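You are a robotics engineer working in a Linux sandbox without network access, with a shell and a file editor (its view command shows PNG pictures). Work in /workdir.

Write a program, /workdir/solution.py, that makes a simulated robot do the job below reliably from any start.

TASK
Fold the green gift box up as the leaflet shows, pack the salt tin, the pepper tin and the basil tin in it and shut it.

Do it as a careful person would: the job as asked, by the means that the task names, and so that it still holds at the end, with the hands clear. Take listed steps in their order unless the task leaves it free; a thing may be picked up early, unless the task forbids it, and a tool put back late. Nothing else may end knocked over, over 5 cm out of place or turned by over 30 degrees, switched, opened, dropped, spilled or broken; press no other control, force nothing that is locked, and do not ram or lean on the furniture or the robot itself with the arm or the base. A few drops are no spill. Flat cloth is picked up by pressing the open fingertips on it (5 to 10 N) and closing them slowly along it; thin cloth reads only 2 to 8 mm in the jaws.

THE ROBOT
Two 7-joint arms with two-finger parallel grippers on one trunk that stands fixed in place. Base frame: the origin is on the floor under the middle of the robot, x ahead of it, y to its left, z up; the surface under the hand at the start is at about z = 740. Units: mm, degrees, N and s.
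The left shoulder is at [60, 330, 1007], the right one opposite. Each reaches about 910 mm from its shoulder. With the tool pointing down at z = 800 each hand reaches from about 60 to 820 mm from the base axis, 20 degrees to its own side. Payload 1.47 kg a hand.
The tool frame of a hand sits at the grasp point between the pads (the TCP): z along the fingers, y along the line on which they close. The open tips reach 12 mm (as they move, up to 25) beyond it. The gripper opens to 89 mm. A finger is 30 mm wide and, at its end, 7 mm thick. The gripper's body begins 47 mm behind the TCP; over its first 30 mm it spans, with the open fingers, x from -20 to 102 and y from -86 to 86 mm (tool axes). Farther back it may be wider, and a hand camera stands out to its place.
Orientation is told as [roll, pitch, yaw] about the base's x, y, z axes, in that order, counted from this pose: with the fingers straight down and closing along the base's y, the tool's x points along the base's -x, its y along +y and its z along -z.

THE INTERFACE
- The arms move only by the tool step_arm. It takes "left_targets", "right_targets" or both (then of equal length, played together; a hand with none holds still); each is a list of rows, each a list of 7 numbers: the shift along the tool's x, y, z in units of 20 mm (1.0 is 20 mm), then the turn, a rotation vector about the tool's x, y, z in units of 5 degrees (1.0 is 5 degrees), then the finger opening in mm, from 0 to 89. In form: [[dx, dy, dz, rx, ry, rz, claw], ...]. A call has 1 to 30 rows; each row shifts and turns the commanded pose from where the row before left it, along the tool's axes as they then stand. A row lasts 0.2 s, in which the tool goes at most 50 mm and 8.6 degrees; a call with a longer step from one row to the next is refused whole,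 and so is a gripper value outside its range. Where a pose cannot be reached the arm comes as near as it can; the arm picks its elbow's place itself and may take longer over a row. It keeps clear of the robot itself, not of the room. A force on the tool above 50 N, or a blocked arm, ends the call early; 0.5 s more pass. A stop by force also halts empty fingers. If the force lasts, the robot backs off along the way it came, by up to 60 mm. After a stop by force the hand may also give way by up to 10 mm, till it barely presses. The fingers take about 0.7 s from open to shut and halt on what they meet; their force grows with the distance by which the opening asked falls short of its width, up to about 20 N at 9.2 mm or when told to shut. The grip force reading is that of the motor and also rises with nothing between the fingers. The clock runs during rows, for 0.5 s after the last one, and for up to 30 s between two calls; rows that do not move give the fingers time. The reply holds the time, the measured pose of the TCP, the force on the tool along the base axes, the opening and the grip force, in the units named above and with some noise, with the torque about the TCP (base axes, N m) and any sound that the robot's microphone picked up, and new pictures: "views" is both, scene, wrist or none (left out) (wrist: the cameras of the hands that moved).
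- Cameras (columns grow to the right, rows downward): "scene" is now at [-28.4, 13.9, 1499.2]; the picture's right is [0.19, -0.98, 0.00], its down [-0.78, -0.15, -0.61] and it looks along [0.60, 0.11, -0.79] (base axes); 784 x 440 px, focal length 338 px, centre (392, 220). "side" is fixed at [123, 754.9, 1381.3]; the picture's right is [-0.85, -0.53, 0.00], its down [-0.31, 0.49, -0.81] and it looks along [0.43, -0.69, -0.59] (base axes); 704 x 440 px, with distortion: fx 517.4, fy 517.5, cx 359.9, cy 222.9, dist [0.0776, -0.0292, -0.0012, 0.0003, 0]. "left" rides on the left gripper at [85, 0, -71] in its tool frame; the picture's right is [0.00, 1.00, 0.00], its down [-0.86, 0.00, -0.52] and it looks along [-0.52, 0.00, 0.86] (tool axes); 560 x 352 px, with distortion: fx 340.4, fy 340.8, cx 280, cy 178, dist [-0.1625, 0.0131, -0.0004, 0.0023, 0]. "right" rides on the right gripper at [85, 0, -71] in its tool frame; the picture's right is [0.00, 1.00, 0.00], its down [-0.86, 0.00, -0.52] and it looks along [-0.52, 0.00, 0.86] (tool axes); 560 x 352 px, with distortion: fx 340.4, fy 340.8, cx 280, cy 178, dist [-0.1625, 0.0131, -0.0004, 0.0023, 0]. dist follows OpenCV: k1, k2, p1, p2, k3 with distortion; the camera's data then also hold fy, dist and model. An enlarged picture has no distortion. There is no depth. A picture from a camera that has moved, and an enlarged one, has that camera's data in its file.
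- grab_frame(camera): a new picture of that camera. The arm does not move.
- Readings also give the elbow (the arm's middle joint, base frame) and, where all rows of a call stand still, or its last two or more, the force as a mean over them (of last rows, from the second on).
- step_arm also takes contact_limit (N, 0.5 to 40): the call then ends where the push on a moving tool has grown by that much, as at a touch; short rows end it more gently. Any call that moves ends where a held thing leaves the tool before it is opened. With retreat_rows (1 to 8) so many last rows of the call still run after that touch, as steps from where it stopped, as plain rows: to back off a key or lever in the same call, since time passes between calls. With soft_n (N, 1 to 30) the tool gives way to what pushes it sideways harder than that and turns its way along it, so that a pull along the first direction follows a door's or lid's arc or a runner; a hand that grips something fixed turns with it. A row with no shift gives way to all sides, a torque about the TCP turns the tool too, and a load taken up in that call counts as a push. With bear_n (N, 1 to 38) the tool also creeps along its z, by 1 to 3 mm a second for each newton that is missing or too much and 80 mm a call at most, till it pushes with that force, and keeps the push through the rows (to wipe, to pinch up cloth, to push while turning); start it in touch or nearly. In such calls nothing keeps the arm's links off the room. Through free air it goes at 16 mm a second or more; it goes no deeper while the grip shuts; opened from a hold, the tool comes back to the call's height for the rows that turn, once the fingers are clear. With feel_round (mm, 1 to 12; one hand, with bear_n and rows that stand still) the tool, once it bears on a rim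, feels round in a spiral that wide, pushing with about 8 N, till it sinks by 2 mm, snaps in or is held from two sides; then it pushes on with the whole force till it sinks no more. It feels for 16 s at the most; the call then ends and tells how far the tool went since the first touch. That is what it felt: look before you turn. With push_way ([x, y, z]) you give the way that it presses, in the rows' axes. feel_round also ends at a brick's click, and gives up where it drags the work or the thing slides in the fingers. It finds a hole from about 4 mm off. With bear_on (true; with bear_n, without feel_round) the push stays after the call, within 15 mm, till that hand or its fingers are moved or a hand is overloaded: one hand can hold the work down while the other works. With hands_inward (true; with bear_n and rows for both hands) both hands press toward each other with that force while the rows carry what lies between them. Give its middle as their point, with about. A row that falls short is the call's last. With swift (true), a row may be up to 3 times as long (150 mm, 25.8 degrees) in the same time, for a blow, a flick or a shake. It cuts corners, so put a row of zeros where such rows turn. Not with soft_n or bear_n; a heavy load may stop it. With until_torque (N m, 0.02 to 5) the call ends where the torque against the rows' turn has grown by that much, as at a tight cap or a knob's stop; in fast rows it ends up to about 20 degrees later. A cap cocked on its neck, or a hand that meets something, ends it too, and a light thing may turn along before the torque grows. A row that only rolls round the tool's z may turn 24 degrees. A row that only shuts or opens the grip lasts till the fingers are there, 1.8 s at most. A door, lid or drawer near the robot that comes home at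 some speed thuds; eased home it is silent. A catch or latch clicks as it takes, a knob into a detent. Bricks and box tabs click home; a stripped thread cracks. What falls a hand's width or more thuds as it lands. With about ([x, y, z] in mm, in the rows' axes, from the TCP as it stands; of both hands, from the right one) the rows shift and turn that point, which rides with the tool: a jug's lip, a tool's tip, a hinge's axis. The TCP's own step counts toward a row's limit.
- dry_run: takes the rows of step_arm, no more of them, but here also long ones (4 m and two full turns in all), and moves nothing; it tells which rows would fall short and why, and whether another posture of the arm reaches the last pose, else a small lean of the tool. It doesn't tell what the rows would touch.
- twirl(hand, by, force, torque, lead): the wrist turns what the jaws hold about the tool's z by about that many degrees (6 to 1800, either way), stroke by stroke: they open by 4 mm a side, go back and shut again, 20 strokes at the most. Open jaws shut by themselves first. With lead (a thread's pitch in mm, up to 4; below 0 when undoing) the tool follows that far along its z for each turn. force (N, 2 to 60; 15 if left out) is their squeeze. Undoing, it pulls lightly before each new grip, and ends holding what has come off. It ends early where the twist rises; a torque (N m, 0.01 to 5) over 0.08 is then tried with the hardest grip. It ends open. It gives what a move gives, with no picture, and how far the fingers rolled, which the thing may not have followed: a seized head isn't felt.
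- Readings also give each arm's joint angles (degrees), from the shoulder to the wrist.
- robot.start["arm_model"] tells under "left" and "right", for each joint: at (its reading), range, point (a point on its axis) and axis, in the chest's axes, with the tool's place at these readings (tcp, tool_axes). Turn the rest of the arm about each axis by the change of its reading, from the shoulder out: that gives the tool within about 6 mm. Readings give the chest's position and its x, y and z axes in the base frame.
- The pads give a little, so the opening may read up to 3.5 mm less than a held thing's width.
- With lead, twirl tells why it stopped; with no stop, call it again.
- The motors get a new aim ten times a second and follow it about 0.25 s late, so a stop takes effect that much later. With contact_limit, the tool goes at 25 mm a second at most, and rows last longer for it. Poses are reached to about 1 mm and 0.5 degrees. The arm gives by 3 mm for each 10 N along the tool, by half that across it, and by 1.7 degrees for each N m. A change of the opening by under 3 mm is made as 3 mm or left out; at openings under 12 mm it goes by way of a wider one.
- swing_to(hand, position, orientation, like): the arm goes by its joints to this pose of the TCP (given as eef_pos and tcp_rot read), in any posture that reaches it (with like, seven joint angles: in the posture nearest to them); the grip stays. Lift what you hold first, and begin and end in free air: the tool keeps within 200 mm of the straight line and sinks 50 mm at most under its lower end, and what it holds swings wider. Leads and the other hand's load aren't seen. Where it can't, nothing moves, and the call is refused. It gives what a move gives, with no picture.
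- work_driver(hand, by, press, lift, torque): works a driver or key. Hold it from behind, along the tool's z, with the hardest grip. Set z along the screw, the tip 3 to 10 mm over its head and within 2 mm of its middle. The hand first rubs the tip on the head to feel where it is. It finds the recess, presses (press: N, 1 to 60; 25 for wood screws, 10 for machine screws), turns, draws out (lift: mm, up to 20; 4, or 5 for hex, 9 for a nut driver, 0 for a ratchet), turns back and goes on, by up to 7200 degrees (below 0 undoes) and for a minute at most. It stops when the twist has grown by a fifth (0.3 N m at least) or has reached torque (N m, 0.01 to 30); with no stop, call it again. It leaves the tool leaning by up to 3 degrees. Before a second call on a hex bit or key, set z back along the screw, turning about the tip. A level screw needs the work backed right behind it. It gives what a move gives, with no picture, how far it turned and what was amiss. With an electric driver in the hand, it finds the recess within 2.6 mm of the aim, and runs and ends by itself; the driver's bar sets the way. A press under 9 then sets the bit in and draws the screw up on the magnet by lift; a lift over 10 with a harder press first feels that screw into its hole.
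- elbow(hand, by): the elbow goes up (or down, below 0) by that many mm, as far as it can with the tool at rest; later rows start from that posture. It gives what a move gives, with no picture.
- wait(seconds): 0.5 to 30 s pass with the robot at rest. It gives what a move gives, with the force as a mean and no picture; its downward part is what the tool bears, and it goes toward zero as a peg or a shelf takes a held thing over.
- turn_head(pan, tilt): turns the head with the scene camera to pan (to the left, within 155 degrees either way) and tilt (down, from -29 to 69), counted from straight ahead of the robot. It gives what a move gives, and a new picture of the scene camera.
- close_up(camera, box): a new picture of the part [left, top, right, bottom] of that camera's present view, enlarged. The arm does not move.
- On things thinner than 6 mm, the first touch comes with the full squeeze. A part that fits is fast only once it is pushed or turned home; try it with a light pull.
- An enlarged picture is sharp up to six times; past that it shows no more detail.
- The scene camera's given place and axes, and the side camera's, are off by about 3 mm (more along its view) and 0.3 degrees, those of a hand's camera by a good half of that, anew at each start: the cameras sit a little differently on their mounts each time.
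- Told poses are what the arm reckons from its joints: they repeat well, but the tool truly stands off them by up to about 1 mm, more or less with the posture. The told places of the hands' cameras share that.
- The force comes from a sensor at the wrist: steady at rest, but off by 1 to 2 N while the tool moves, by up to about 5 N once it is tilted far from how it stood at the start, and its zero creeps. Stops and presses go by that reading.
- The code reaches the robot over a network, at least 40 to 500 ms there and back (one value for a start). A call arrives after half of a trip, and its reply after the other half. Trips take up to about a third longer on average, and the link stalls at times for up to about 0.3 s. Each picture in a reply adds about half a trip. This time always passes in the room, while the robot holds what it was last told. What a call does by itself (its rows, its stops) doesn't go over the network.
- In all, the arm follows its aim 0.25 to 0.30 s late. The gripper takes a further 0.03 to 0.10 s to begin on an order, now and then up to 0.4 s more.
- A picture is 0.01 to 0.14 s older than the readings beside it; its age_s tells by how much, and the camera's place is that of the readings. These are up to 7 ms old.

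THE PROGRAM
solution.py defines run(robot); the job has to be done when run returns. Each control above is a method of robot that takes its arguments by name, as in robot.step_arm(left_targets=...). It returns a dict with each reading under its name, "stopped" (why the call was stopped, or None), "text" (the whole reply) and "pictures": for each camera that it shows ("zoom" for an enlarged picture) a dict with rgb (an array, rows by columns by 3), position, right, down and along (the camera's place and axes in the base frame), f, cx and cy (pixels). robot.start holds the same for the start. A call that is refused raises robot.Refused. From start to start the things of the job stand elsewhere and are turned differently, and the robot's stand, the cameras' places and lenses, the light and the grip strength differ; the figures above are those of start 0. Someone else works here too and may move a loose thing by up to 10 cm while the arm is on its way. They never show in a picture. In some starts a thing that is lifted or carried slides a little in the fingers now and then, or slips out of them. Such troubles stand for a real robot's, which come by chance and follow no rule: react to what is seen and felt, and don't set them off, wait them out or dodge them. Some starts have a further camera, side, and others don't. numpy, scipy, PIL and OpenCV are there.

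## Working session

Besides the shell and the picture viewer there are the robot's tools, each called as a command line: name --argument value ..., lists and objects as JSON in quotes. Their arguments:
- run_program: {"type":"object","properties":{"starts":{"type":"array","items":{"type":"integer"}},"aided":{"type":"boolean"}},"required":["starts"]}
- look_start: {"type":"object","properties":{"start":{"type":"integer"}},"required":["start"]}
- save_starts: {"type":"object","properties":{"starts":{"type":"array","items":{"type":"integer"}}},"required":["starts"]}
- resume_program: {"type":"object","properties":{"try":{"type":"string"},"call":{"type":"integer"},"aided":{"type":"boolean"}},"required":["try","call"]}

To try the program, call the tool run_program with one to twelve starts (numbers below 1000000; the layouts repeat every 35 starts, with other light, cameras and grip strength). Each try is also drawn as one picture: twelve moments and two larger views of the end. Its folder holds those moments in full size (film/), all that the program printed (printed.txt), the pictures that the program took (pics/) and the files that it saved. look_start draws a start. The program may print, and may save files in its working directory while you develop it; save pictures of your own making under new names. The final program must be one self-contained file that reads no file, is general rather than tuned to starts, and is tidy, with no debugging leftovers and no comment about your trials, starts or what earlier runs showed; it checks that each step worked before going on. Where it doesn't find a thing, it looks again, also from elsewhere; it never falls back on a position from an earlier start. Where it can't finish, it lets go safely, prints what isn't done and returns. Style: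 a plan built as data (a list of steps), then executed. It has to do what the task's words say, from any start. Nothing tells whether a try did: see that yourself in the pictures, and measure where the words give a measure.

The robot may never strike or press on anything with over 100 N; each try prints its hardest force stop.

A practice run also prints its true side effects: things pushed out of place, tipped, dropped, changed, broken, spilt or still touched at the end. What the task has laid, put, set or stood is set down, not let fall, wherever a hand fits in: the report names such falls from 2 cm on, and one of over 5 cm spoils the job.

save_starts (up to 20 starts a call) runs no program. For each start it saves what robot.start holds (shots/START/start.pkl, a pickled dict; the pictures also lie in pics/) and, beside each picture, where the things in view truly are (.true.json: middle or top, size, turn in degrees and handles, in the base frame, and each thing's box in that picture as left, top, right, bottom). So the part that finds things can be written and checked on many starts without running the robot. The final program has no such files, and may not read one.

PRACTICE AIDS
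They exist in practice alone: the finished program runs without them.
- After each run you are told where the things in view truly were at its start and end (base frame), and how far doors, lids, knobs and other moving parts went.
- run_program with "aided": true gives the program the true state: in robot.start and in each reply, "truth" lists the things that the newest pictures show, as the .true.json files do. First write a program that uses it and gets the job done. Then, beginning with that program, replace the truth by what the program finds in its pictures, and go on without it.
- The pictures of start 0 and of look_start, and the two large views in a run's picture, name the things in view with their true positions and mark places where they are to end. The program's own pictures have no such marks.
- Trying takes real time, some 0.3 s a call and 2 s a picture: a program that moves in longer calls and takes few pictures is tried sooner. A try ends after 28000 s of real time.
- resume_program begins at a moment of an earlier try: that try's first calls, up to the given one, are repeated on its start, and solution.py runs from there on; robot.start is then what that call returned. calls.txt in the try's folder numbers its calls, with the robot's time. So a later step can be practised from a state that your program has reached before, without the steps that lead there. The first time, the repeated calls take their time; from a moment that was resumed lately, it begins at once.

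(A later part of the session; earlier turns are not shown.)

```bash
cd /workdir; cat src/c_arms.py src/d_job.py
```

```text
# ---------------------------------------------------------------- arms

ONE_CARD, DOUBLE_WALL, ONE_TIN = (1.2, 6), (6, 14), (35, 45)


class Pose(namedtuple("Pose", "point axes gap")):
    """A place of the TCP, the tool's axes and the finger opening."""

    def moved(self, offset):
        return self._replace(point=self.point + offset)

    def backed(self, distance):
        return self.moved(-self.axes[:, 2] * distance)

    def opened(self, gap):
        return self._replace(gap=gap)


def tip_pose(tip, axes, gap=0):
    """The pose that has the middle between the fingertips at a point."""
    return Pose(tip - axes[:, 2] * tip_reach(gap), axes, gap)


def from_shoulder(hand, point):
    return vec(point[0] - 60, point[1] + SIGN[hand] * 330, 0)


def table_pose(hand, point, axes, gap):
    """Fingers with their lowest corner at a point's height, leant in where it is far to reach."""
    outward = from_shoulder(hand, point)
    axes = turn_about(np.cross(outward, Z), np.clip((norm(outward) - 680) / 6, 0, 14)) @ axes
    return tip_pose(point + Z * (abs(axes[2, :2]) @ (16, gap / 2 + 6.5)), axes, gap)


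class Arms:
    """Moves the hands through poses given in the base frame."""

    REST_JOINTS = [-75.0, 45.0, 85.0, 130.0, -45.0, 65.0, -90.0]

    def __init__(self, robot):
        self.robot = robot
        self.reading = dict(robot.start)
        self.clicks = 0
        self.opening = dict.fromkeys(HANDS, 30)
        self.aim = {hand: self.measured(hand, min(self.gap(hand), 89)) for hand in HANDS}

    def call(self, control, **arguments):
        try:
            reply = getattr(self.robot, control)(**arguments)
        except self.robot.Refused as refusal:
            raise Trouble(f"{control} was refused: {refusal}") from None
        self.reading.update(reply)
        self.clicks += reply["text"].count("click")
        return reply

    def gap(self, hand):
        return max(float(self.reading[f"{hand}_finger_gap"]), 0.0)

    def force(self, hand):
        return vec(*self.reading[f"{hand}_wrist_force"])

    def measured(self, hand, gap):
        """Where the hand is, less what the arm gives under its load."""
        axes = from_rpy(*self.reading[f"{hand}_tcp_rot"])
        give = axes @ (axes.T @ self.force(hand) * (0.15, 0.15, 0.3))
        return Pose(vec(*self.reading[f"{hand}_eef_pos"]) - give, axes, gap)

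    def path(self, hand, poses, step=40):
        """The poses with rows of at most step mm and 8 degrees between them."""
        rows, last = [], self.aim[hand]
        for pose in poses:
            shift = pose.point - last.point
            turn = Rotation.from_matrix(last.axes.T @ pose.axes).as_rotvec()
            count = max(1, int(np.ceil(max(norm(shift) / step, np.degrees(norm(turn)) / 8))))
            rows += [Pose(last.point + shift * t, last.axes @ Rotation.from_rotvec(turn * t).as_matrix(), pose.gap)
                     for t in np.arange(1, count + 1) / count]
            last = pose
        return rows

    def targets(self, hand, poses):
        rows, last = [], self.aim[hand]
        for pose in poses:
            shift = last.axes.T @ (pose.point - last.point)
            turn = Rotation.from_matrix(last.axes.T @ pose.axes).as_rotvec(degrees=True)
            rows.append([float(value) for value in (*shift / 20, *turn / 5, np.clip(pose.gap, 0, 89))])
            last = pose
        return rows

    def play(self, poses, step=40, loose=False, **options):
        """Moves hands together, each through its list of poses; tells whether a touch ended it.

        A call that falls a little short of a row is taken up again, a few times at most.
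        """
        for _ in range(6):
            paths = {hand: self.path(hand, way, step) for hand, way in poses.items()}
            length = max(map(len, paths.values()))
            paths = {hand: path + path[-1:] * (length - len(path)) for hand, path in paths.items()}
            rows = {f"{hand}_targets": self.targets(hand, path[:30]) for hand, path in paths.items()}
            reply = self.call("step_arm", **rows, **options)
            stop = reply["stopped"] or ""
            short = re.search(r"\(row (\d+):.*short by ([\d.]+) mm and ([\d.]+)", reply["text"])
            ended = re.search(r"row (\d+)", stop) or short
            done = int(ended[1]) if ended else min(length, 30)
            for hand, path in paths.items():
                last = path[done - 1]
                self.aim[hand] = self.measured(hand, last.gap) if ended or "bear_n" in options else last
            if "as much as was asked" in stop:
                return True
            if stop and "held thing" not in stop:
                raise Trouble(stop)
            if done == length and not stop:
                if not short or max(float(short[2]), float(short[3])) < 8:
                    return False
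                break
            poses = {hand: path[done - bool(stop):] for hand, path in paths.items()}
        if not loose:
            raise Trouble("a pose is out of reach")
        return False

    def move(self, hand, *poses, **options):
        return self.play({hand: poses}, **options)

    def shift(self, hand, offset, **options):
        return self.move(hand, self.aim[hand].moved(offset), **options)

    def grip(self, hand, gap):
        self.move(hand, *[self.aim[hand].opened(gap)] * 3)

    def check_hold(self, hand, thickness):
        if not thickness[0] <= self.gap(hand) <= thickness[1]:
            raise Trouble(f"the {hand} hand has no proper hold")

    def slide_on(self, hand, pose, thickness=ONE_CARD):
        """Slides the open fingers over something as far as a pose, and shuts them on it."""
        self.opening[hand] = self.aim[hand].gap
        if self.move(hand, pose.opened(self.opening[hand]), step=20, contact_limit=6):
            raise Trouble(f"the {hand} hand met something on its way")
        self.grip(hand, pose.gap)
        self.wait(0.5)
        self.check_hold(hand, thickness)

    def take(self, hand, pose, gap, run_in, height, thickness=ONE_CARD):
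        self.approach(hand, pose.backed(run_in).opened(gap), height)
        self.slide_on(hand, pose, thickness)

    def release(self, hand, gap, run_out):
        self.grip(hand, gap)
        self.move(hand, self.aim[hand].backed(run_out), loose=True)

    def touch_down(self, hand, pose, limit, slow_from=8):
        """Lowers the hand to a little below a pose, slowly at the end; tells whether it touched."""
        return self.move(hand, *[pose.moved(Z * height) for height in span(slow_from, -7, 1.7)], contact_limit=limit)

    def hold_down(self, hand, pose, force, height):
        self.approach(hand, pose.moved(Z * 15), height)
        if not self.touch_down(hand, pose, 3):
            raise Trouble(f"the {hand} hand found nothing to hold down")
        self.press(hand, force, bear_on=True)

    def bend(self, hand, pose_at, start, top, end, dwell=8):
        """Takes a flap along its arc to top, lets the crease set, and follows it as it springs back."""
        try:
            self.move(hand, *map(pose_at, span(start, top, 8)), step=12)
            self.wait(dwell)
        finally:
            reached = min(span(end, top, 2), key=lambda angle: norm(pose_at(angle).point - self.aim[hand].point))
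            self.move(hand, *map(pose_at, span(reached, end, 10)), step=15)

    def downward(self, hand):
        return (self.aim[hand].axes.T @ -Z).tolist()

    def press(self, hand, force, gap=0, rows=2, **options):
        self.move(hand, *[self.aim[hand].opened(gap)] * rows, bear_n=force, push_way=self.downward(hand), **options)

    def wait(self, seconds):
        self.call("wait", seconds=seconds)

    def lift(self, hand, height):
        rise = TABLE_Z + height - self.aim[hand].point[2]
        if rise > 1:
            self.shift(hand, Z * rise, loose=True)

    def approach(self, hand, pose, height):
        """Goes to a pose from above, travelling at least height over the table."""
        self.lift(hand, height)
        if pose.point[2] < TABLE_Z + height:
            self.move(hand, pose.moved(Z * (TABLE_Z + height - pose.point[2])), loose=True)
        self.move(hand, pose)

    def set_elbow(self, hand, height):
        rise = TABLE_Z + height - self.reading[f"{hand}_elbow"][2]
        if abs(rise) > 20:
            self.call("elbow", hand=hand, by=float(rise))

    def reaches(self, hand, *poses):
        reply = self.call("dry_run", **{f"{hand}_targets": self.targets(hand, poses)})
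        return "fall short" not in reply["text"]

    def rest(self, *hands):
        """Takes the hands up and out of the head's view, each arm in its home posture."""
        for hand in hands:
            pose = Pose(vec(440, -SIGN[hand] * 340, TABLE_Z + 280), from_rpy(0, 0, -SIGN[hand] * 50),
                        self.aim[hand].gap)
            if norm(pose.point - self.aim[hand].point) > 1:
                self.lift(hand, 280)
                self.move(hand, pose, loose=True)
                for _ in range(3):
                    with contextlib.suppress(Trouble):
                        self.call("swing_to", hand=hand, position=pose.point.tolist(),
                                  orientation=to_rpy(pose.axes), like=self.REST_JOINTS)
                        self.aim[hand] = pose
                        break


Stance = namedtuple("Stance", "origin axes")


def rolled(place, hand, angle, pivot):
    """The box rolled about a line that runs along v, pivot mm out on a hand's side."""
    turn = turn_about(place.axes @ Y, SIGN[hand] * angle)
    point = place.points((SIGN[hand] * pivot, 0, 0))
    return Stance(point + turn @ (place.origin - point), turn @ place.axes)


class Side:
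    """The box frame as one hand uses it, mirrored so that u grows toward that hand's side."""

    def __init__(self, hand, box):
        self.origin, self.axes = box.origin, box.axes * (SIGN[hand], 1, 1)

    def way(self, u, v, z):
        return self.axes @ vec(u, v, z)

    def tool(self, along, camera_side):
        return tool_axes(self.axes @ along, self.axes @ camera_side)

    def lean(self, turn=0, out=0, back=0):
        """Fingers down with the camera toward the robot, turned inward, then leant out and back."""
        along = -vec(tan(out), tan(back), 1)
        axis = np.cross(-Z, along) / norm(along)
        tilt = turn_about(axis, np.degrees(np.arcsin(norm(axis)))) if norm(axis) > 1e-6 else np.eye(3)
        return self.tool(along, tilt @ vec(-sin(turn), -cos(turn), 0))

    def pose(self, tip, axes, gap=0, facing=None):
        """The fingertips' middle at tip, or their corner that stands out toward facing."""
        point = self.origin + self.axes @ np.asarray(tip, float)
        if facing is not None:
            corner = np.clip(8 * axes.T @ self.way(*facing), -1, 1)
            point = point - axes @ (corner * (15.5, gap / 2 + 6, 0))
        return tip_pose(point, axes, gap)


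# ---------------------------------------------------------------- what is known of the job

def angle_limits(name):
    return {"lid": (-45, 100), "tuck": (-10, 90)}.get(name, (-10, 115))


class Job:
    """The arms, and the state of the table, the box and the tins as last seen."""

    def __init__(self, robot):
        self.arms = Arms(robot)
        self.head = None
        self.head_error = np.zeros(3), np.eye(3)
        self.calibrated = False
        self.drawings = []
        self.table = self.place = None
        self.angles = dict.fromkeys(PANELS, 0.0)
        self.loose = set()
        self.overbend = {}
        self.latched = set()
        self.tins = {}
        self.packed = {}

    def side(self, hand):
        return Side(hand, self.place)

    def head_view(self, points):
        """An enlarged picture from the head that takes in the points."""
        pixels = self.head.project(np.asarray(points, float))
        low, high = np.maximum(pixels.min(0), 0), np.minimum(pixels.max(0), self.head.size)
        reply = self.arms.call("close_up", camera="scene", box=[int(edge) for edge in (*low, *high)])
        return View(reply["pictures"]["zoom"], *self.head_error)

    def hand_view(self, hand):
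        self.arms.wait(0.5)
        return View(self.arms.call("grab_frame", camera=hand)["pictures"][hand])

    def table_view(self):
        front, left, right = self.table
        return self.head_view([(x, y, TABLE_Z) for x in (front - 70, front + 560) for y in (left + 30, right - 30)])

    def box_view(self, place):
        frames = panel_frames(place, self.angles)
        corners = np.vstack([PANELS[name].outline @ turn.T + shift for name, (turn, shift) in frames.items()])
        return self.head_view(np.vstack([corners + (50, 50, 40), corners - (50, 50, 0)]))

    def other_views(self):
        """Pictures of the table from the hands' cameras, for what the head does not see."""
        for x, y, hand in itertools.product((330, 560), (60, 300), HANDS):
            self.arms.move(hand, Pose(vec(x, -SIGN[hand] * y, TABLE_Z + 300), from_rpy(0, 0, -SIGN[hand] * 10), 89))
            view = self.hand_view(hand)
            self.arms.rest(hand)
            yield view

    def sightings(self):
        """Views of the box, each with a rough place: where it was, then wherever it turns up."""
        if self.place:
            yield self.box_view(self.place), self.place
        for _ in range(2):
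            place = search_box(self.table_view(), self.table, self.angles)
            yield self.box_view(place), place
        for view in self.other_views():
            yield view, search_box(view, self.table, self.angles)

    def look(self, moved=()):
        """Measures the box's place and the creases just moved; other loose ones may have crept."""
        self.loose |= set(moved)
        free = {name: angle_limits(name) if name in moved else (angle - 12, angle + 12)
                for name, angle in self.angles.items() if name in self.loose}
        for view, rough in self.sightings():
            match = BoxMatch(view, self.drawings)
            place, angles = fit_box(match, rough, self.angles, free)
            if match.agreement(place, angles) > 0.6 and apart(place, rough) < 40:
                self.place, self.angles = place, angles
                return
        raise Trouble("the box is not seen as expected")

    def find_tins(self, tins):
        """Finds tins on the table; those that are hidden are sought with the hands' cameras."""
        region = (self.table.front - 10, self.table.front + 520, self.table.right - 10, self.table.left + 10)
        view = self.table_view()
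        for tin in tins:
            place = spot_tin(view, tin, region)
            if place:
                around = place.points(TIN_CORNERS * (4, 2.3, 1))
                place = fit_tin(self.head_view(around), tin, place)
            self.tins[tin] = place or self.seek_tin(tin, region)

    def seek_tin(self, tin, region):
        for view in self.other_views():
            place = spot_tin(view, tin, region)
            place = place and fit_tin(view, tin, place)
            if place:
                return place
        raise Trouble(f"the {tin} tin is nowhere on the table")

    def top_angle(self, name, first, goal):
        """How far to bend a crease: a set angle at first, then more by what it fell short."""
        if name in self.overbend and self.angles[name] > 0.7 * goal:
            first = self.overbend[name] + (goal - self.angles[name]) / 0.6
        self.overbend[name] = min(first, 168)
        return self.overbend[name]


def survey(job):
    arms = job.arms
    arms.rest(*HANDS)
    job.head = View(arms.call("turn_head", pan=0, tilt=54)["pictures"]["scene"])
    job.table = find_table(job.head_view([(x, y, TABLE_Z) for x in (210, 840) for y in (-550, 550)]))
    job.look()
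    job.find_tins(TINS)


def calibrate(job):
    """Takes the head camera's mounting error out.

    Each hand's camera sees the flat blank from two opposite sides, which cancels its own
    error; the head camera is then shifted and turned till it agrees with their mean.
    """
    arms, seen = job.arms, []
    for hand in HANDS:
        for yaws in ((0,), (90, 180)):
            for yaw in yaws:
                axes = from_rpy(0, 0, -SIGN[hand] * yaw)
                arms.move(hand, Pose(job.place.points((0, 25, 225)) + axes[:, 0] * 70, axes, 0), loose=True)
            seen.append(fit_box(BoxMatch(job.hand_view(hand)), job.place, job.angles, {})[0])
        arms.rest(hand)
    job.look()
    true = Place(*np.mean(seen, 0))
    if np.ptp(seen, axis=0).max() > 16 or apart(true, job.place) > 22:
        raise Trouble("the cameras disagree about the blank")
    turn = turn_about(Z, true.yaw - job.place.yaw)
    shift = true.origin + turn @ (job.head.position - job.place.origin) - job.head.position
    error = true.origin - job.place.origin
    job.table = Table(*(job.table + error[[0, 1, 1]]))
    job.head_error, job.place, job.calibrated = (shift, turn), true, True
    behind = [(job.table.front + x, y, TABLE_Z) for x in (450, 900) for y in (-450, 450)]
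    job.drawings = find_drawings(job.head_view(behind), job.table)
```

```bash
cd /workdir; cat src/e_table.py src/g_lid.py
```

```text
# ---------------------------------------------------------------- moving tins

TIN_OPENING = 60


def nearer_hand(place):
    return LEFT if place.y > 0 else RIGHT


def tin_grip(hand, place, pitch=0):
    """The grip across a tin on the table, the hand pitched toward its camera's side."""
    yaw = wrap(place.yaw + SIGN[hand] * 60, 180) - SIGN[hand] * 60
    return table_pose(hand, place.points(Z * 2.5), from_rpy(0, -pitch, yaw), 40).opened(28)


def cramped(job, tin):
    """Whether another tin or the folded box leaves the open fingers no room beside a tin."""
    place = job.tins[tin]
    u, v, _ = job.place.local(place.origin)
    return (any(apart(place, job.tins[other]) < 70 for other in TINS if other != tin)
            or bool(job.latched) and abs(u) < 180 and abs(v - 20) < 170)


def lower_onto(arms, hand, pose):
    """Brings the fingertips down, along the fingers and slowly, till they touch at or before a pose."""
    above = pose.moved(Z * 8)
    arms.approach(hand, above.backed(120), 200)
    arms.move(hand, above.backed(65), step=20)
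    if not (arms.move(hand, above, step=3, contact_limit=2.5) or arms.touch_down(hand, pose, 2.5)):
        raise Trouble(f"the {hand} hand found nothing under it")


def drag_tin(arms, hand, pose, offset):
    """Sets the shut fingertips on a tin's top at a pose, and draws the tin along."""
    lower_onto(arms, hand, pose)
    arms.press(hand, 5)
    arms.move(hand, arms.aim[hand].moved(offset), step=5, bear_n=5, push_way=arms.downward(hand))
    arms.shift(hand, Z * 20, step=10)
    arms.move(hand, arms.aim[hand].backed(90))


def pick_tin(job, hand, tin, pitch=0):
    """Finds a tin anew with the hand's camera from close above it, and lifts it."""
    arms = job.arms
    for _ in range(3):
        expected = job.tins[tin]
        arms.approach(hand, tin_grip(hand, expected, pitch).backed(100).opened(TIN_OPENING), 200)
        view = job.hand_view(hand)
        place = spot_tin(view, tin, (expected.x - 130, expected.x + 130, expected.y - 130, expected.y + 130))
        place = place and fit_tin(view, tin, place)
        job.tins[tin] = place or expected
        if not place or cramped(job, tin):
            raise Trouble(f"the {tin} tin is not where it was")
        if apart(place, expected) < 20:
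            break
    arms.take(hand, tin_grip(hand, place, pitch), TIN_OPENING, 30, 0, ONE_TIN)
    arms.shift(hand, Z * 35, step=15)
    arms.check_hold(hand, ONE_TIN)


def set_down(arms, hand, pose, gap):
    """Lowers a held tin till it touches, and lets go of it."""
    arms.check_hold(hand, ONE_TIN)
    arms.move(hand, pose.moved(Z * 20).opened(arms.aim[hand].gap), step=20)
    arms.check_hold(hand, ONE_TIN)
    arms.touch_down(hand, arms.aim[hand].moved(-Z * 20), 3.5)
    arms.grip(hand, gap)
    arms.shift(hand, Z * 25, step=12)


def clearance(tin, points):
    outside = np.maximum(abs(tin.local(points)[:, :2]) - TIN_SIZE[:2] / 2, 0)
    return np.linalg.norm(outside, axis=1).min()


def free_spot(job, hand, tin, busy):
    """The nearest spot in easy reach that is clear of the busy points and of the other tins."""
    front, left, right = job.table
    others = [job.tins[other] for other in TINS if other != tin and other not in job.packed]
    spots = [Place(x, y, 0) for x in span(front + 55, front + 410, 15) for y in span(right + 40, left - 40, 10)]
    for margin in (28, 14):
        for spot in sorted(spots, key=lambda spot: apart(spot, job.tins[tin])):
            if (nearer_hand(spot) == hand and 305 < norm(from_shoulder(hand, spot)) < 690
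                    and all(apart(spot, other) > 95 for other in others) and clearance(spot, busy) > margin):
                return spot
    raise Trouble(f"there is no room for the {tin} tin")


def park_tin(job, tin, busy):
    """Takes a tin to a free spot; one that cannot be gripped where it lies is dragged there."""
    arms, place = job.arms, job.tins[tin]
    hand = nearer_hand(place)
    goal = free_spot(job, hand, tin, busy)
    if cramped(job, tin):
        side = Side(hand, place._replace(yaw=0))
        top = table_pose(hand, place.points(Z * TIN_SIZE[2]), side.lean(0, 22), 0)
        drag_tin(arms, hand, top, goal.origin - place.origin)
        goal = goal._replace(yaw=place.yaw)
    else:
        pick_tin(job, hand, tin)
        arms.move(hand, tin_grip(hand, goal).moved(Z * 35), step=25)
        set_down(arms, hand, tin_grip(hand, goal), TIN_OPENING)
    job.tins[tin] = goal
    arms.lift(hand, 120)


# ---------------------------------------------------------------- moving the flat blank

NOTCH = vec(134.5, 55, 0)


def turning_place(table, yaw):
    rim = Place(0, 0, yaw).points(BLANK_RIM)
    return Place(min(570, table.front + 200, table.front + 440 - rim[:, 0].max()), table.work.y - 60 * sin(yaw), yaw)


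def cage_poses(hand, places, diagonal, slack):
    """Shut fingers in a notch between an ear and a side wall, going and turning with the blank."""
    toward = vec(1, diagonal, 0)
    toward *= -SIGN[hand] * np.sign(places[0].axes[1] @ (toward * NOTCH))
    turn = -SIGN[hand] * (places[-1].yaw - places[0].yaw)
    yaw = -SIGN[hand] * np.clip(65, -10 - min(turn, 0), 135 - max(turn, 0))
    axes = places[0].axes.T @ from_rpy(0, 0, yaw)
    spot = toward * (NOTCH + abs(axes[:, :2]) @ (16, 6.3) + slack)
    return [table_pose(hand, place.points(spot), place.axes @ axes, 0) for place in places]


def next_leg(table, start, goal):
    """The diagonal to cage the blank by, and the places to which that hold takes it."""
    legs = []
    for diagonal in (1, -1):
        slant = wrap(start.yaw + 24 * diagonal, 180)
        turn = np.clip(slant + wrap(-start.yaw), -70, 70) - slant
        left_over = abs(wrap(start.yaw + turn))
        way = [turning_place(table, yaw) for yaw in wrap(start.yaw) + span(0, turn, 10) if abs(yaw) > 25]
        way = np.array([start._replace(yaw=wrap(start.yaw)), *way, *([goal] if left_over < 1 else [])])
        places = [Place(*way[0])]
        for a, b in zip(way, way[1:]):
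            count = int(max(norm(b[:2] - a[:2]) / 12, abs(b[2] - a[2]) / 3)) + 2
            places += [Place(*values) for values in np.linspace(a, b, count)[1:]]
        cost = left_over + 5 * max(0, abs(slant) - 70) + abs(slant) / 100
        for hand in HANDS:
            spot = cage_poses(hand, [start], diagonal, 14)[0].point
            cost += 2 * max(0, table.front - spot[0]) + max(0, norm(from_shoulder(hand, spot)) - 720)
        legs.append((cost, diagonal, places))
    return min(legs)[1:]


def busy_points(job):
    """Points of the table that the blank will sweep or the hands will need while folding."""
    table, place = job.table, job.place
    points = [table.work.points([(u, v, 0) for u in span(-232, 232, 25) for v in span(-230, 55, 25)]),
              table.flat.points(BLANK_RIM)]
    for _ in range(3):
        diagonal, places = next_leg(table, place, table.flat)
        for step in places[::2]:
            points += [step.points(BLANK_RIM), step.points([(153 * u, 73 * u * diagonal, 0) for u in (-1, 1)])]
        place = places[-1]
    return np.vstack(points)


def tins_in_the_way(job):
    busy = busy_points(job)
    return [tin for tin in TINS if clearance(job.tins[tin], busy) < 6]


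def make_room(job):
    busy = busy_points(job)
    for tin in tins_in_the_way(job):
        park_tin(job, tin, busy)


def room_made(job):
    job.look()
    job.find_tins(TINS)
    return not tins_in_the_way(job)


def shift_blank(job, goal):
    """Cages the blank between two fingertips and slides it a leg of the way to its goal."""
    arms, slack = job.arms, 8 if job.calibrated else 14
    diagonal, places = next_leg(job.table, job.place, getattr(job.table, goal))
    ways = {hand: [cage_poses(hand, places, diagonal, (u, slack, 0))[0] for u in (slack, 2)]
            + cage_poses(hand, places, diagonal, 2) for hand in HANDS}
    arms.play({hand: [way[0].moved(Z * 90), way[0].moved(Z * 30)] for hand, way in ways.items()}, loose=True)
    for hand, way in ways.items():
        if arms.touch_down(hand, way[0], 2):
            height = arms.aim[hand].point[2] - way[0].point[2]
            if height > 8:
                raise Trouble(f"the {hand} hand met something beside the blank")
            ways[hand] = [pose.moved(Z * (height - 0.8)) for pose in way]
    arms.play(ways, loose=True)
    arms.play({hand: [arms.aim[hand].moved(Z * 80)] for hand in HANDS}, loose=True)
    job.place = places[-1]


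def blank_placed(job, goal):
    job.look()
    return apart(job.place, getattr(job.table, goal)) < (10 if job.calibrated else 25) and abs(wrap(job.place.yaw)) < 4


# ---------------------------------------------------------------- the lid's flaps

LID_HINGE = vec(0, 52.5, 64)


def lid_axes(angle):
    """Along the lid and its inward normal, at an angle that is 0 upright and 90 shut."""
    return vec(0, -sin(angle), cos(angle)), vec(0, -cos(angle), -sin(angle))


def tuck_grip(side, lid, tuck, out):
    """The grip on the tuck flap from its free edge, the fingertips out mm from its crease."""
    along, flap = lid_axes(lid)[0], lid_axes(lid + tuck)[0]
    return side.pose(LID_HINGE + X * 25 + along * 105 + flap * out, side.tool(-flap - X * tan(22), -X))


def fold_wing(job, hand):
    """Sweeps a wing inward with level fingers while the other hand holds the lid by its top."""
    arms, holder, lid = job.arms, OTHER[hand], job.angles["lid"]
    centre_box(job)
    side = job.side(hand)
    along, inward = lid_axes(lid)

    def pose_at(angle):
        flap, facing = X * cos(angle) + inward * sin(angle), inward * cos(angle) - X * sin(angle)
        tip = LID_HINGE + X * 77 + along * 60 + flap * 38 - facing * CARD / 2
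        return side.pose(tip, side.tool(-X, along), facing=facing)

    arms.take(holder, tuck_grip(job.side(holder), lid, 0, -6), 50, 82, 0)
    arms.approach(hand, pose_at(-22).moved(side.way(50, 0, 0)), 230)
    arms.bend(hand, pose_at, -22, job.top_angle(f"{hand} wing", 149, 90), 70)
    arms.shift(hand, side.way(70, 0, 0))
    arms.rest(hand)
    arms.release(holder, 40, 82)


def fold_tuck(job, hand):
    arms, holder = job.arms, OTHER[hand]
    centre_box(job)
    side, other, lid, start = job.side(hand), job.side(holder), job.angles["lid"], job.angles["tuck"]
    top = min(job.top_angle("tuck", 118, 62), 130)

    def pose_at(angle):
        return tuck_grip(side, np.interp(angle, (max(start, 30), top), (lid, 93 - top)), angle, 20)

    arms.hold_down(holder, other.pose((85.5, -10, 65.6), other.lean(20, 35), facing=-Z), 18, 160)
    arms.take(hand, pose_at(start), 50, 55, 250)
    arms.bend(hand, pose_at, start, top, 65, dwell=3)
    arms.release(hand, 40, 55)
    job.angles["tuck"] = 60
    arms.rest(hand)
    arms.shift(holder, Z * 25, step=6)


# ---------------------------------------------------------------- packing

PITCH = 12


def packing_pose(side, tip, gap, yaw=0):
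    """The hand as it holds a tin over or in the box, pitched away from the lid."""
    return side.pose(tip, turn_about(Z, yaw) @ side.lean(0, 0, -PITCH), 40).opened(gap)


def pack_tin(job, tin, slot):
    """Sets a tin down in the box at u = slot; the hand has room only near the middle."""
    arms = job.arms
    centre_box(job)
    job.find_tins([name for name in TINS if name not in job.packed])
    hand = nearer_hand(job.tins[tin])
    grip = tin_grip(hand, job.tins[tin], PITCH)
    if cramped(job, tin) or not arms.reaches(hand, grip.backed(100), grip):
        park_tin(job, tin, job.place.points([(u, v, 0) for u in span(-190, 190, 25) for v in span(-250, 300, 25)]))
    pick_tin(job, hand, tin, PITCH)
    side, u = job.side(hand), SIGN[hand] * slot

    def way_in(gap):
        """From the hand's own side, past the wing, over the wall and down."""
        return [packing_pose(side, tip, gap) for tip in ((210, -17, 84), (52, -17, 84), (u, -10, 80), (u, -1, 54))]

    arms.approach(hand, way_in(28)[0], 60)
    arms.check_hold(hand, ONE_TIN)
    arms.move(hand, *way_in(28)[1:], step=25)
    set_down(arms, hand, packing_pose(side, (u, 2, 9), 28), 44)
    arms.move(hand, *way_in(44)[::-1], step=25)


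def look_inside(job, tins):
    """Looks straight down into the open box, and notes the tins that lie in it as (u, v, yaw)."""
    job.look()
    job.arms.move(RIGHT, Pose(job.place.points((36, -10, 245)), job.side(RIGHT).lean(90, 31), 89))
    view, (x, y, yaw) = job.hand_view(RIGHT), job.place
    job.arms.rest(RIGHT)
    for tin in tins:
        rough = spot_tin(view, tin, (x - 60, x + 55, y - 80, y + 80), CARD)
        if rough:
            flat = fit_tin(view, tin, rough, CARD) or rough
            u, v, _ = job.place.local((flat if apart(flat, rough) < 11 else rough).origin)
            job.packed[tin] = u, v, wrap(flat.yaw - yaw, 180)


def tin_packed(job, tin, _):
    look_inside(job, [*job.packed, tin])
    return tin in job.packed


def lies_at(job, tin, slot, slant):
    u, v, yaw = job.packed[tin]
    return abs(u - slot) < 6 and v > -7 and abs(yaw) < slant


def slide_tin(job, tin, slot, slant):
    """Drags a packed tin to u = slot.

    One that has fallen in at more than that slant, or leans on the front wall, goes to the
    middle first, where it is gripped and set down square.
    """
    if lies_at(job, tin, slot, slant):
        return
    u, v, yaw = job.packed[tin]
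    askew = abs(yaw) >= slant or v < -22
    way = vec(slot / 8 if askew else slot, 3, 0) - (u, v, 0)
    hand = RIGHT if u + way[0] / 2 > 0 else LEFT
    arms, side, u = job.arms, job.side(hand), SIGN[hand] * u
    if askew and abs(u) < 14:
        lower_onto(arms, hand, packing_pose(side, (u, np.clip(v, -8, 6), 7), 58, np.clip(yaw, -25, 25)))
        arms.move(hand, *[arms.aim[hand].moved(Z * 2).opened(gap) for gap in (58, 50, 42, 28, 28)])
        arms.shift(hand, Z * 10, step=5)
        set_down(arms, hand, packing_pose(side, (SIGN[hand] * slot / 4, 6, 9), 28), 44)
        arms.move(hand, arms.aim[hand].backed(90))
    else:
        top = (u - np.clip(u / 5, 0, 10), np.clip(-16, v - 24, v), CARD + TIN_SIZE[2])
        drag_tin(arms, hand, side.pose(top, side.lean(0, -8, -20), facing=-Z), job.place.axes @ way)


def tin_slid(job, tin, slot, slant):
    look_inside(job, list(job.packed))
    return lies_at(job, tin, slot, slant)


# ---------------------------------------------------------------- shutting

def lid_fingers(side, lid, radius, lean=0, gap=89):
    """One finger on the lid's back, radius from its crease, and the other toward the robot."""
    along, inward = lid_axes(lid)
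    tip = LID_HINGE - X * 20 + along * radius + inward * 0.5 - vec(0, cos(lean), sin(lean)) * gap / 2
    return side.pose(tip, side.lean(90, 0, -lean), gap)


def lid_pinch(side, lid, tuck):
    """The fingers squeezing the lid and its tuck flap toward each other like a V."""
    (along, inward), (flap, under) = lid_axes(lid), lid_axes(lid + tuck)
    across = along * (105 - 72) + flap * 40 - (under + inward) * 0.5
    return lid_fingers(side, lid, 72, np.degrees(np.arctan2(-across[2], -across[1])), norm(across))


def shut_lid(job, hand):
    """Tips the lid forward, bends the tuck flap in behind the front wall, and presses the lid home.

    The other hand's fingertip keeps the box from sliding, first in front of it, then behind it.
    """
    arms, helper = job.arms, OTHER[hand]
    centre_box(job)
    side, other = job.side(hand), job.side(helper)
    front_stop = other.pose((62, -55.3, 54), other.lean(65, 62, -30), facing=Y)
    back_stop = other.pose((50, 54, 35), other.lean(115, 55, 35), facing=-Y)

    def off(stop, u, v):
        return stop.moved(other.way(u, v, u / 9))

    def tipping(lid):
        return lid_fingers(side, lid, np.interp(lid, (-30, 0, 50), (104, 94, 72)), np.interp(lid, (30, 55), (0, -12)))

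    start = min(job.angles["lid"] - 14, 40)
    arms.approach(helper, off(front_stop, 60, -25), 150)
    arms.move(helper, off(front_stop, 0, -25), front_stop, step=12)
    arms.approach(hand, tipping(start), 250)
    arms.move(hand, *map(tipping, span(start, 55, 5)), step=12)
    arms.move(helper, off(front_stop, 0, -25), off(front_stop, 90, -35), off(back_stop, 90, 20), off(back_stop, 0, 20))
    arms.move(helper, back_stop, step=8)
    arms.move(hand, *[lid_fingers(side, 55 - 6 * t, 72, -12 - 6 * t, 89 - 23 * t) for t in np.linspace(0, 1, 9)])
    arms.move(hand, *[lid_pinch(side, 49, tuck) for tuck in (*span(61, 122, 7), 122)], step=12)
    arms.move(hand, *[lid_pinch(side, lid, min(122, 183 - lid)) for lid in (52, 55, 58, 61, 64, 67, 67)], step=12)
    arms.move(hand, *[lid_fingers(side, 67, 72, 36 * (1 - t), 42 + 28 * t) for t in np.linspace(0, 1, 10)])
    arms.move(hand, *[lid_fingers(side, lid, 76, gap=70) for lid in span(68, 91, 2)], step=12)
    arms.wait(3)
    arms.move(hand, *[lid_fingers(side, lid, 76, gap=70) for lid in (88, 84, 78, 70, 60)], step=12)
    job.angles.update({"lid": 90, "tuck": 90})
    arms.move(helper, off(back_stop, 0, 20), off(back_stop, 90, 20))


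def open_lid(job, hand):
    """Sweeps a half shut lid open with level fingers, from under its tuck flap or rubbing on its face."""
    arms, holder = job.arms, OTHER[hand]
    side, other = job.side(hand), job.side(holder)

    def pose_at(lid):
        along, inward = lid_axes(lid)
        tip = LID_HINGE + X * 61 + along * 99.5 + inward * 11
        return side.pose(tip, side.lean(0, 62, -15), facing=lid_axes(lid + 115)[1])

    if job.angles["lid"] > 0:
        arms.hold_down(holder, other.pose((87, -45, 65.6), other.lean(0, 55), facing=-Z), 22, 160)
        arms.approach(hand, pose_at(76).moved(side.way(60, -15, 0)), 120)
        arms.move(hand, pose_at(76).moved(side.way(0, -15, 0)), pose_at(76), step=8)
        arms.bend(hand, pose_at, 76, -42, -16, dwell=3)
        arms.shift(hand, side.way(70, 0, 10), step=10)
        job.angles.update(lid=-16, tuck=65)
        arms.rest(hand)
        arms.shift(holder, Z * 25, step=6)
```

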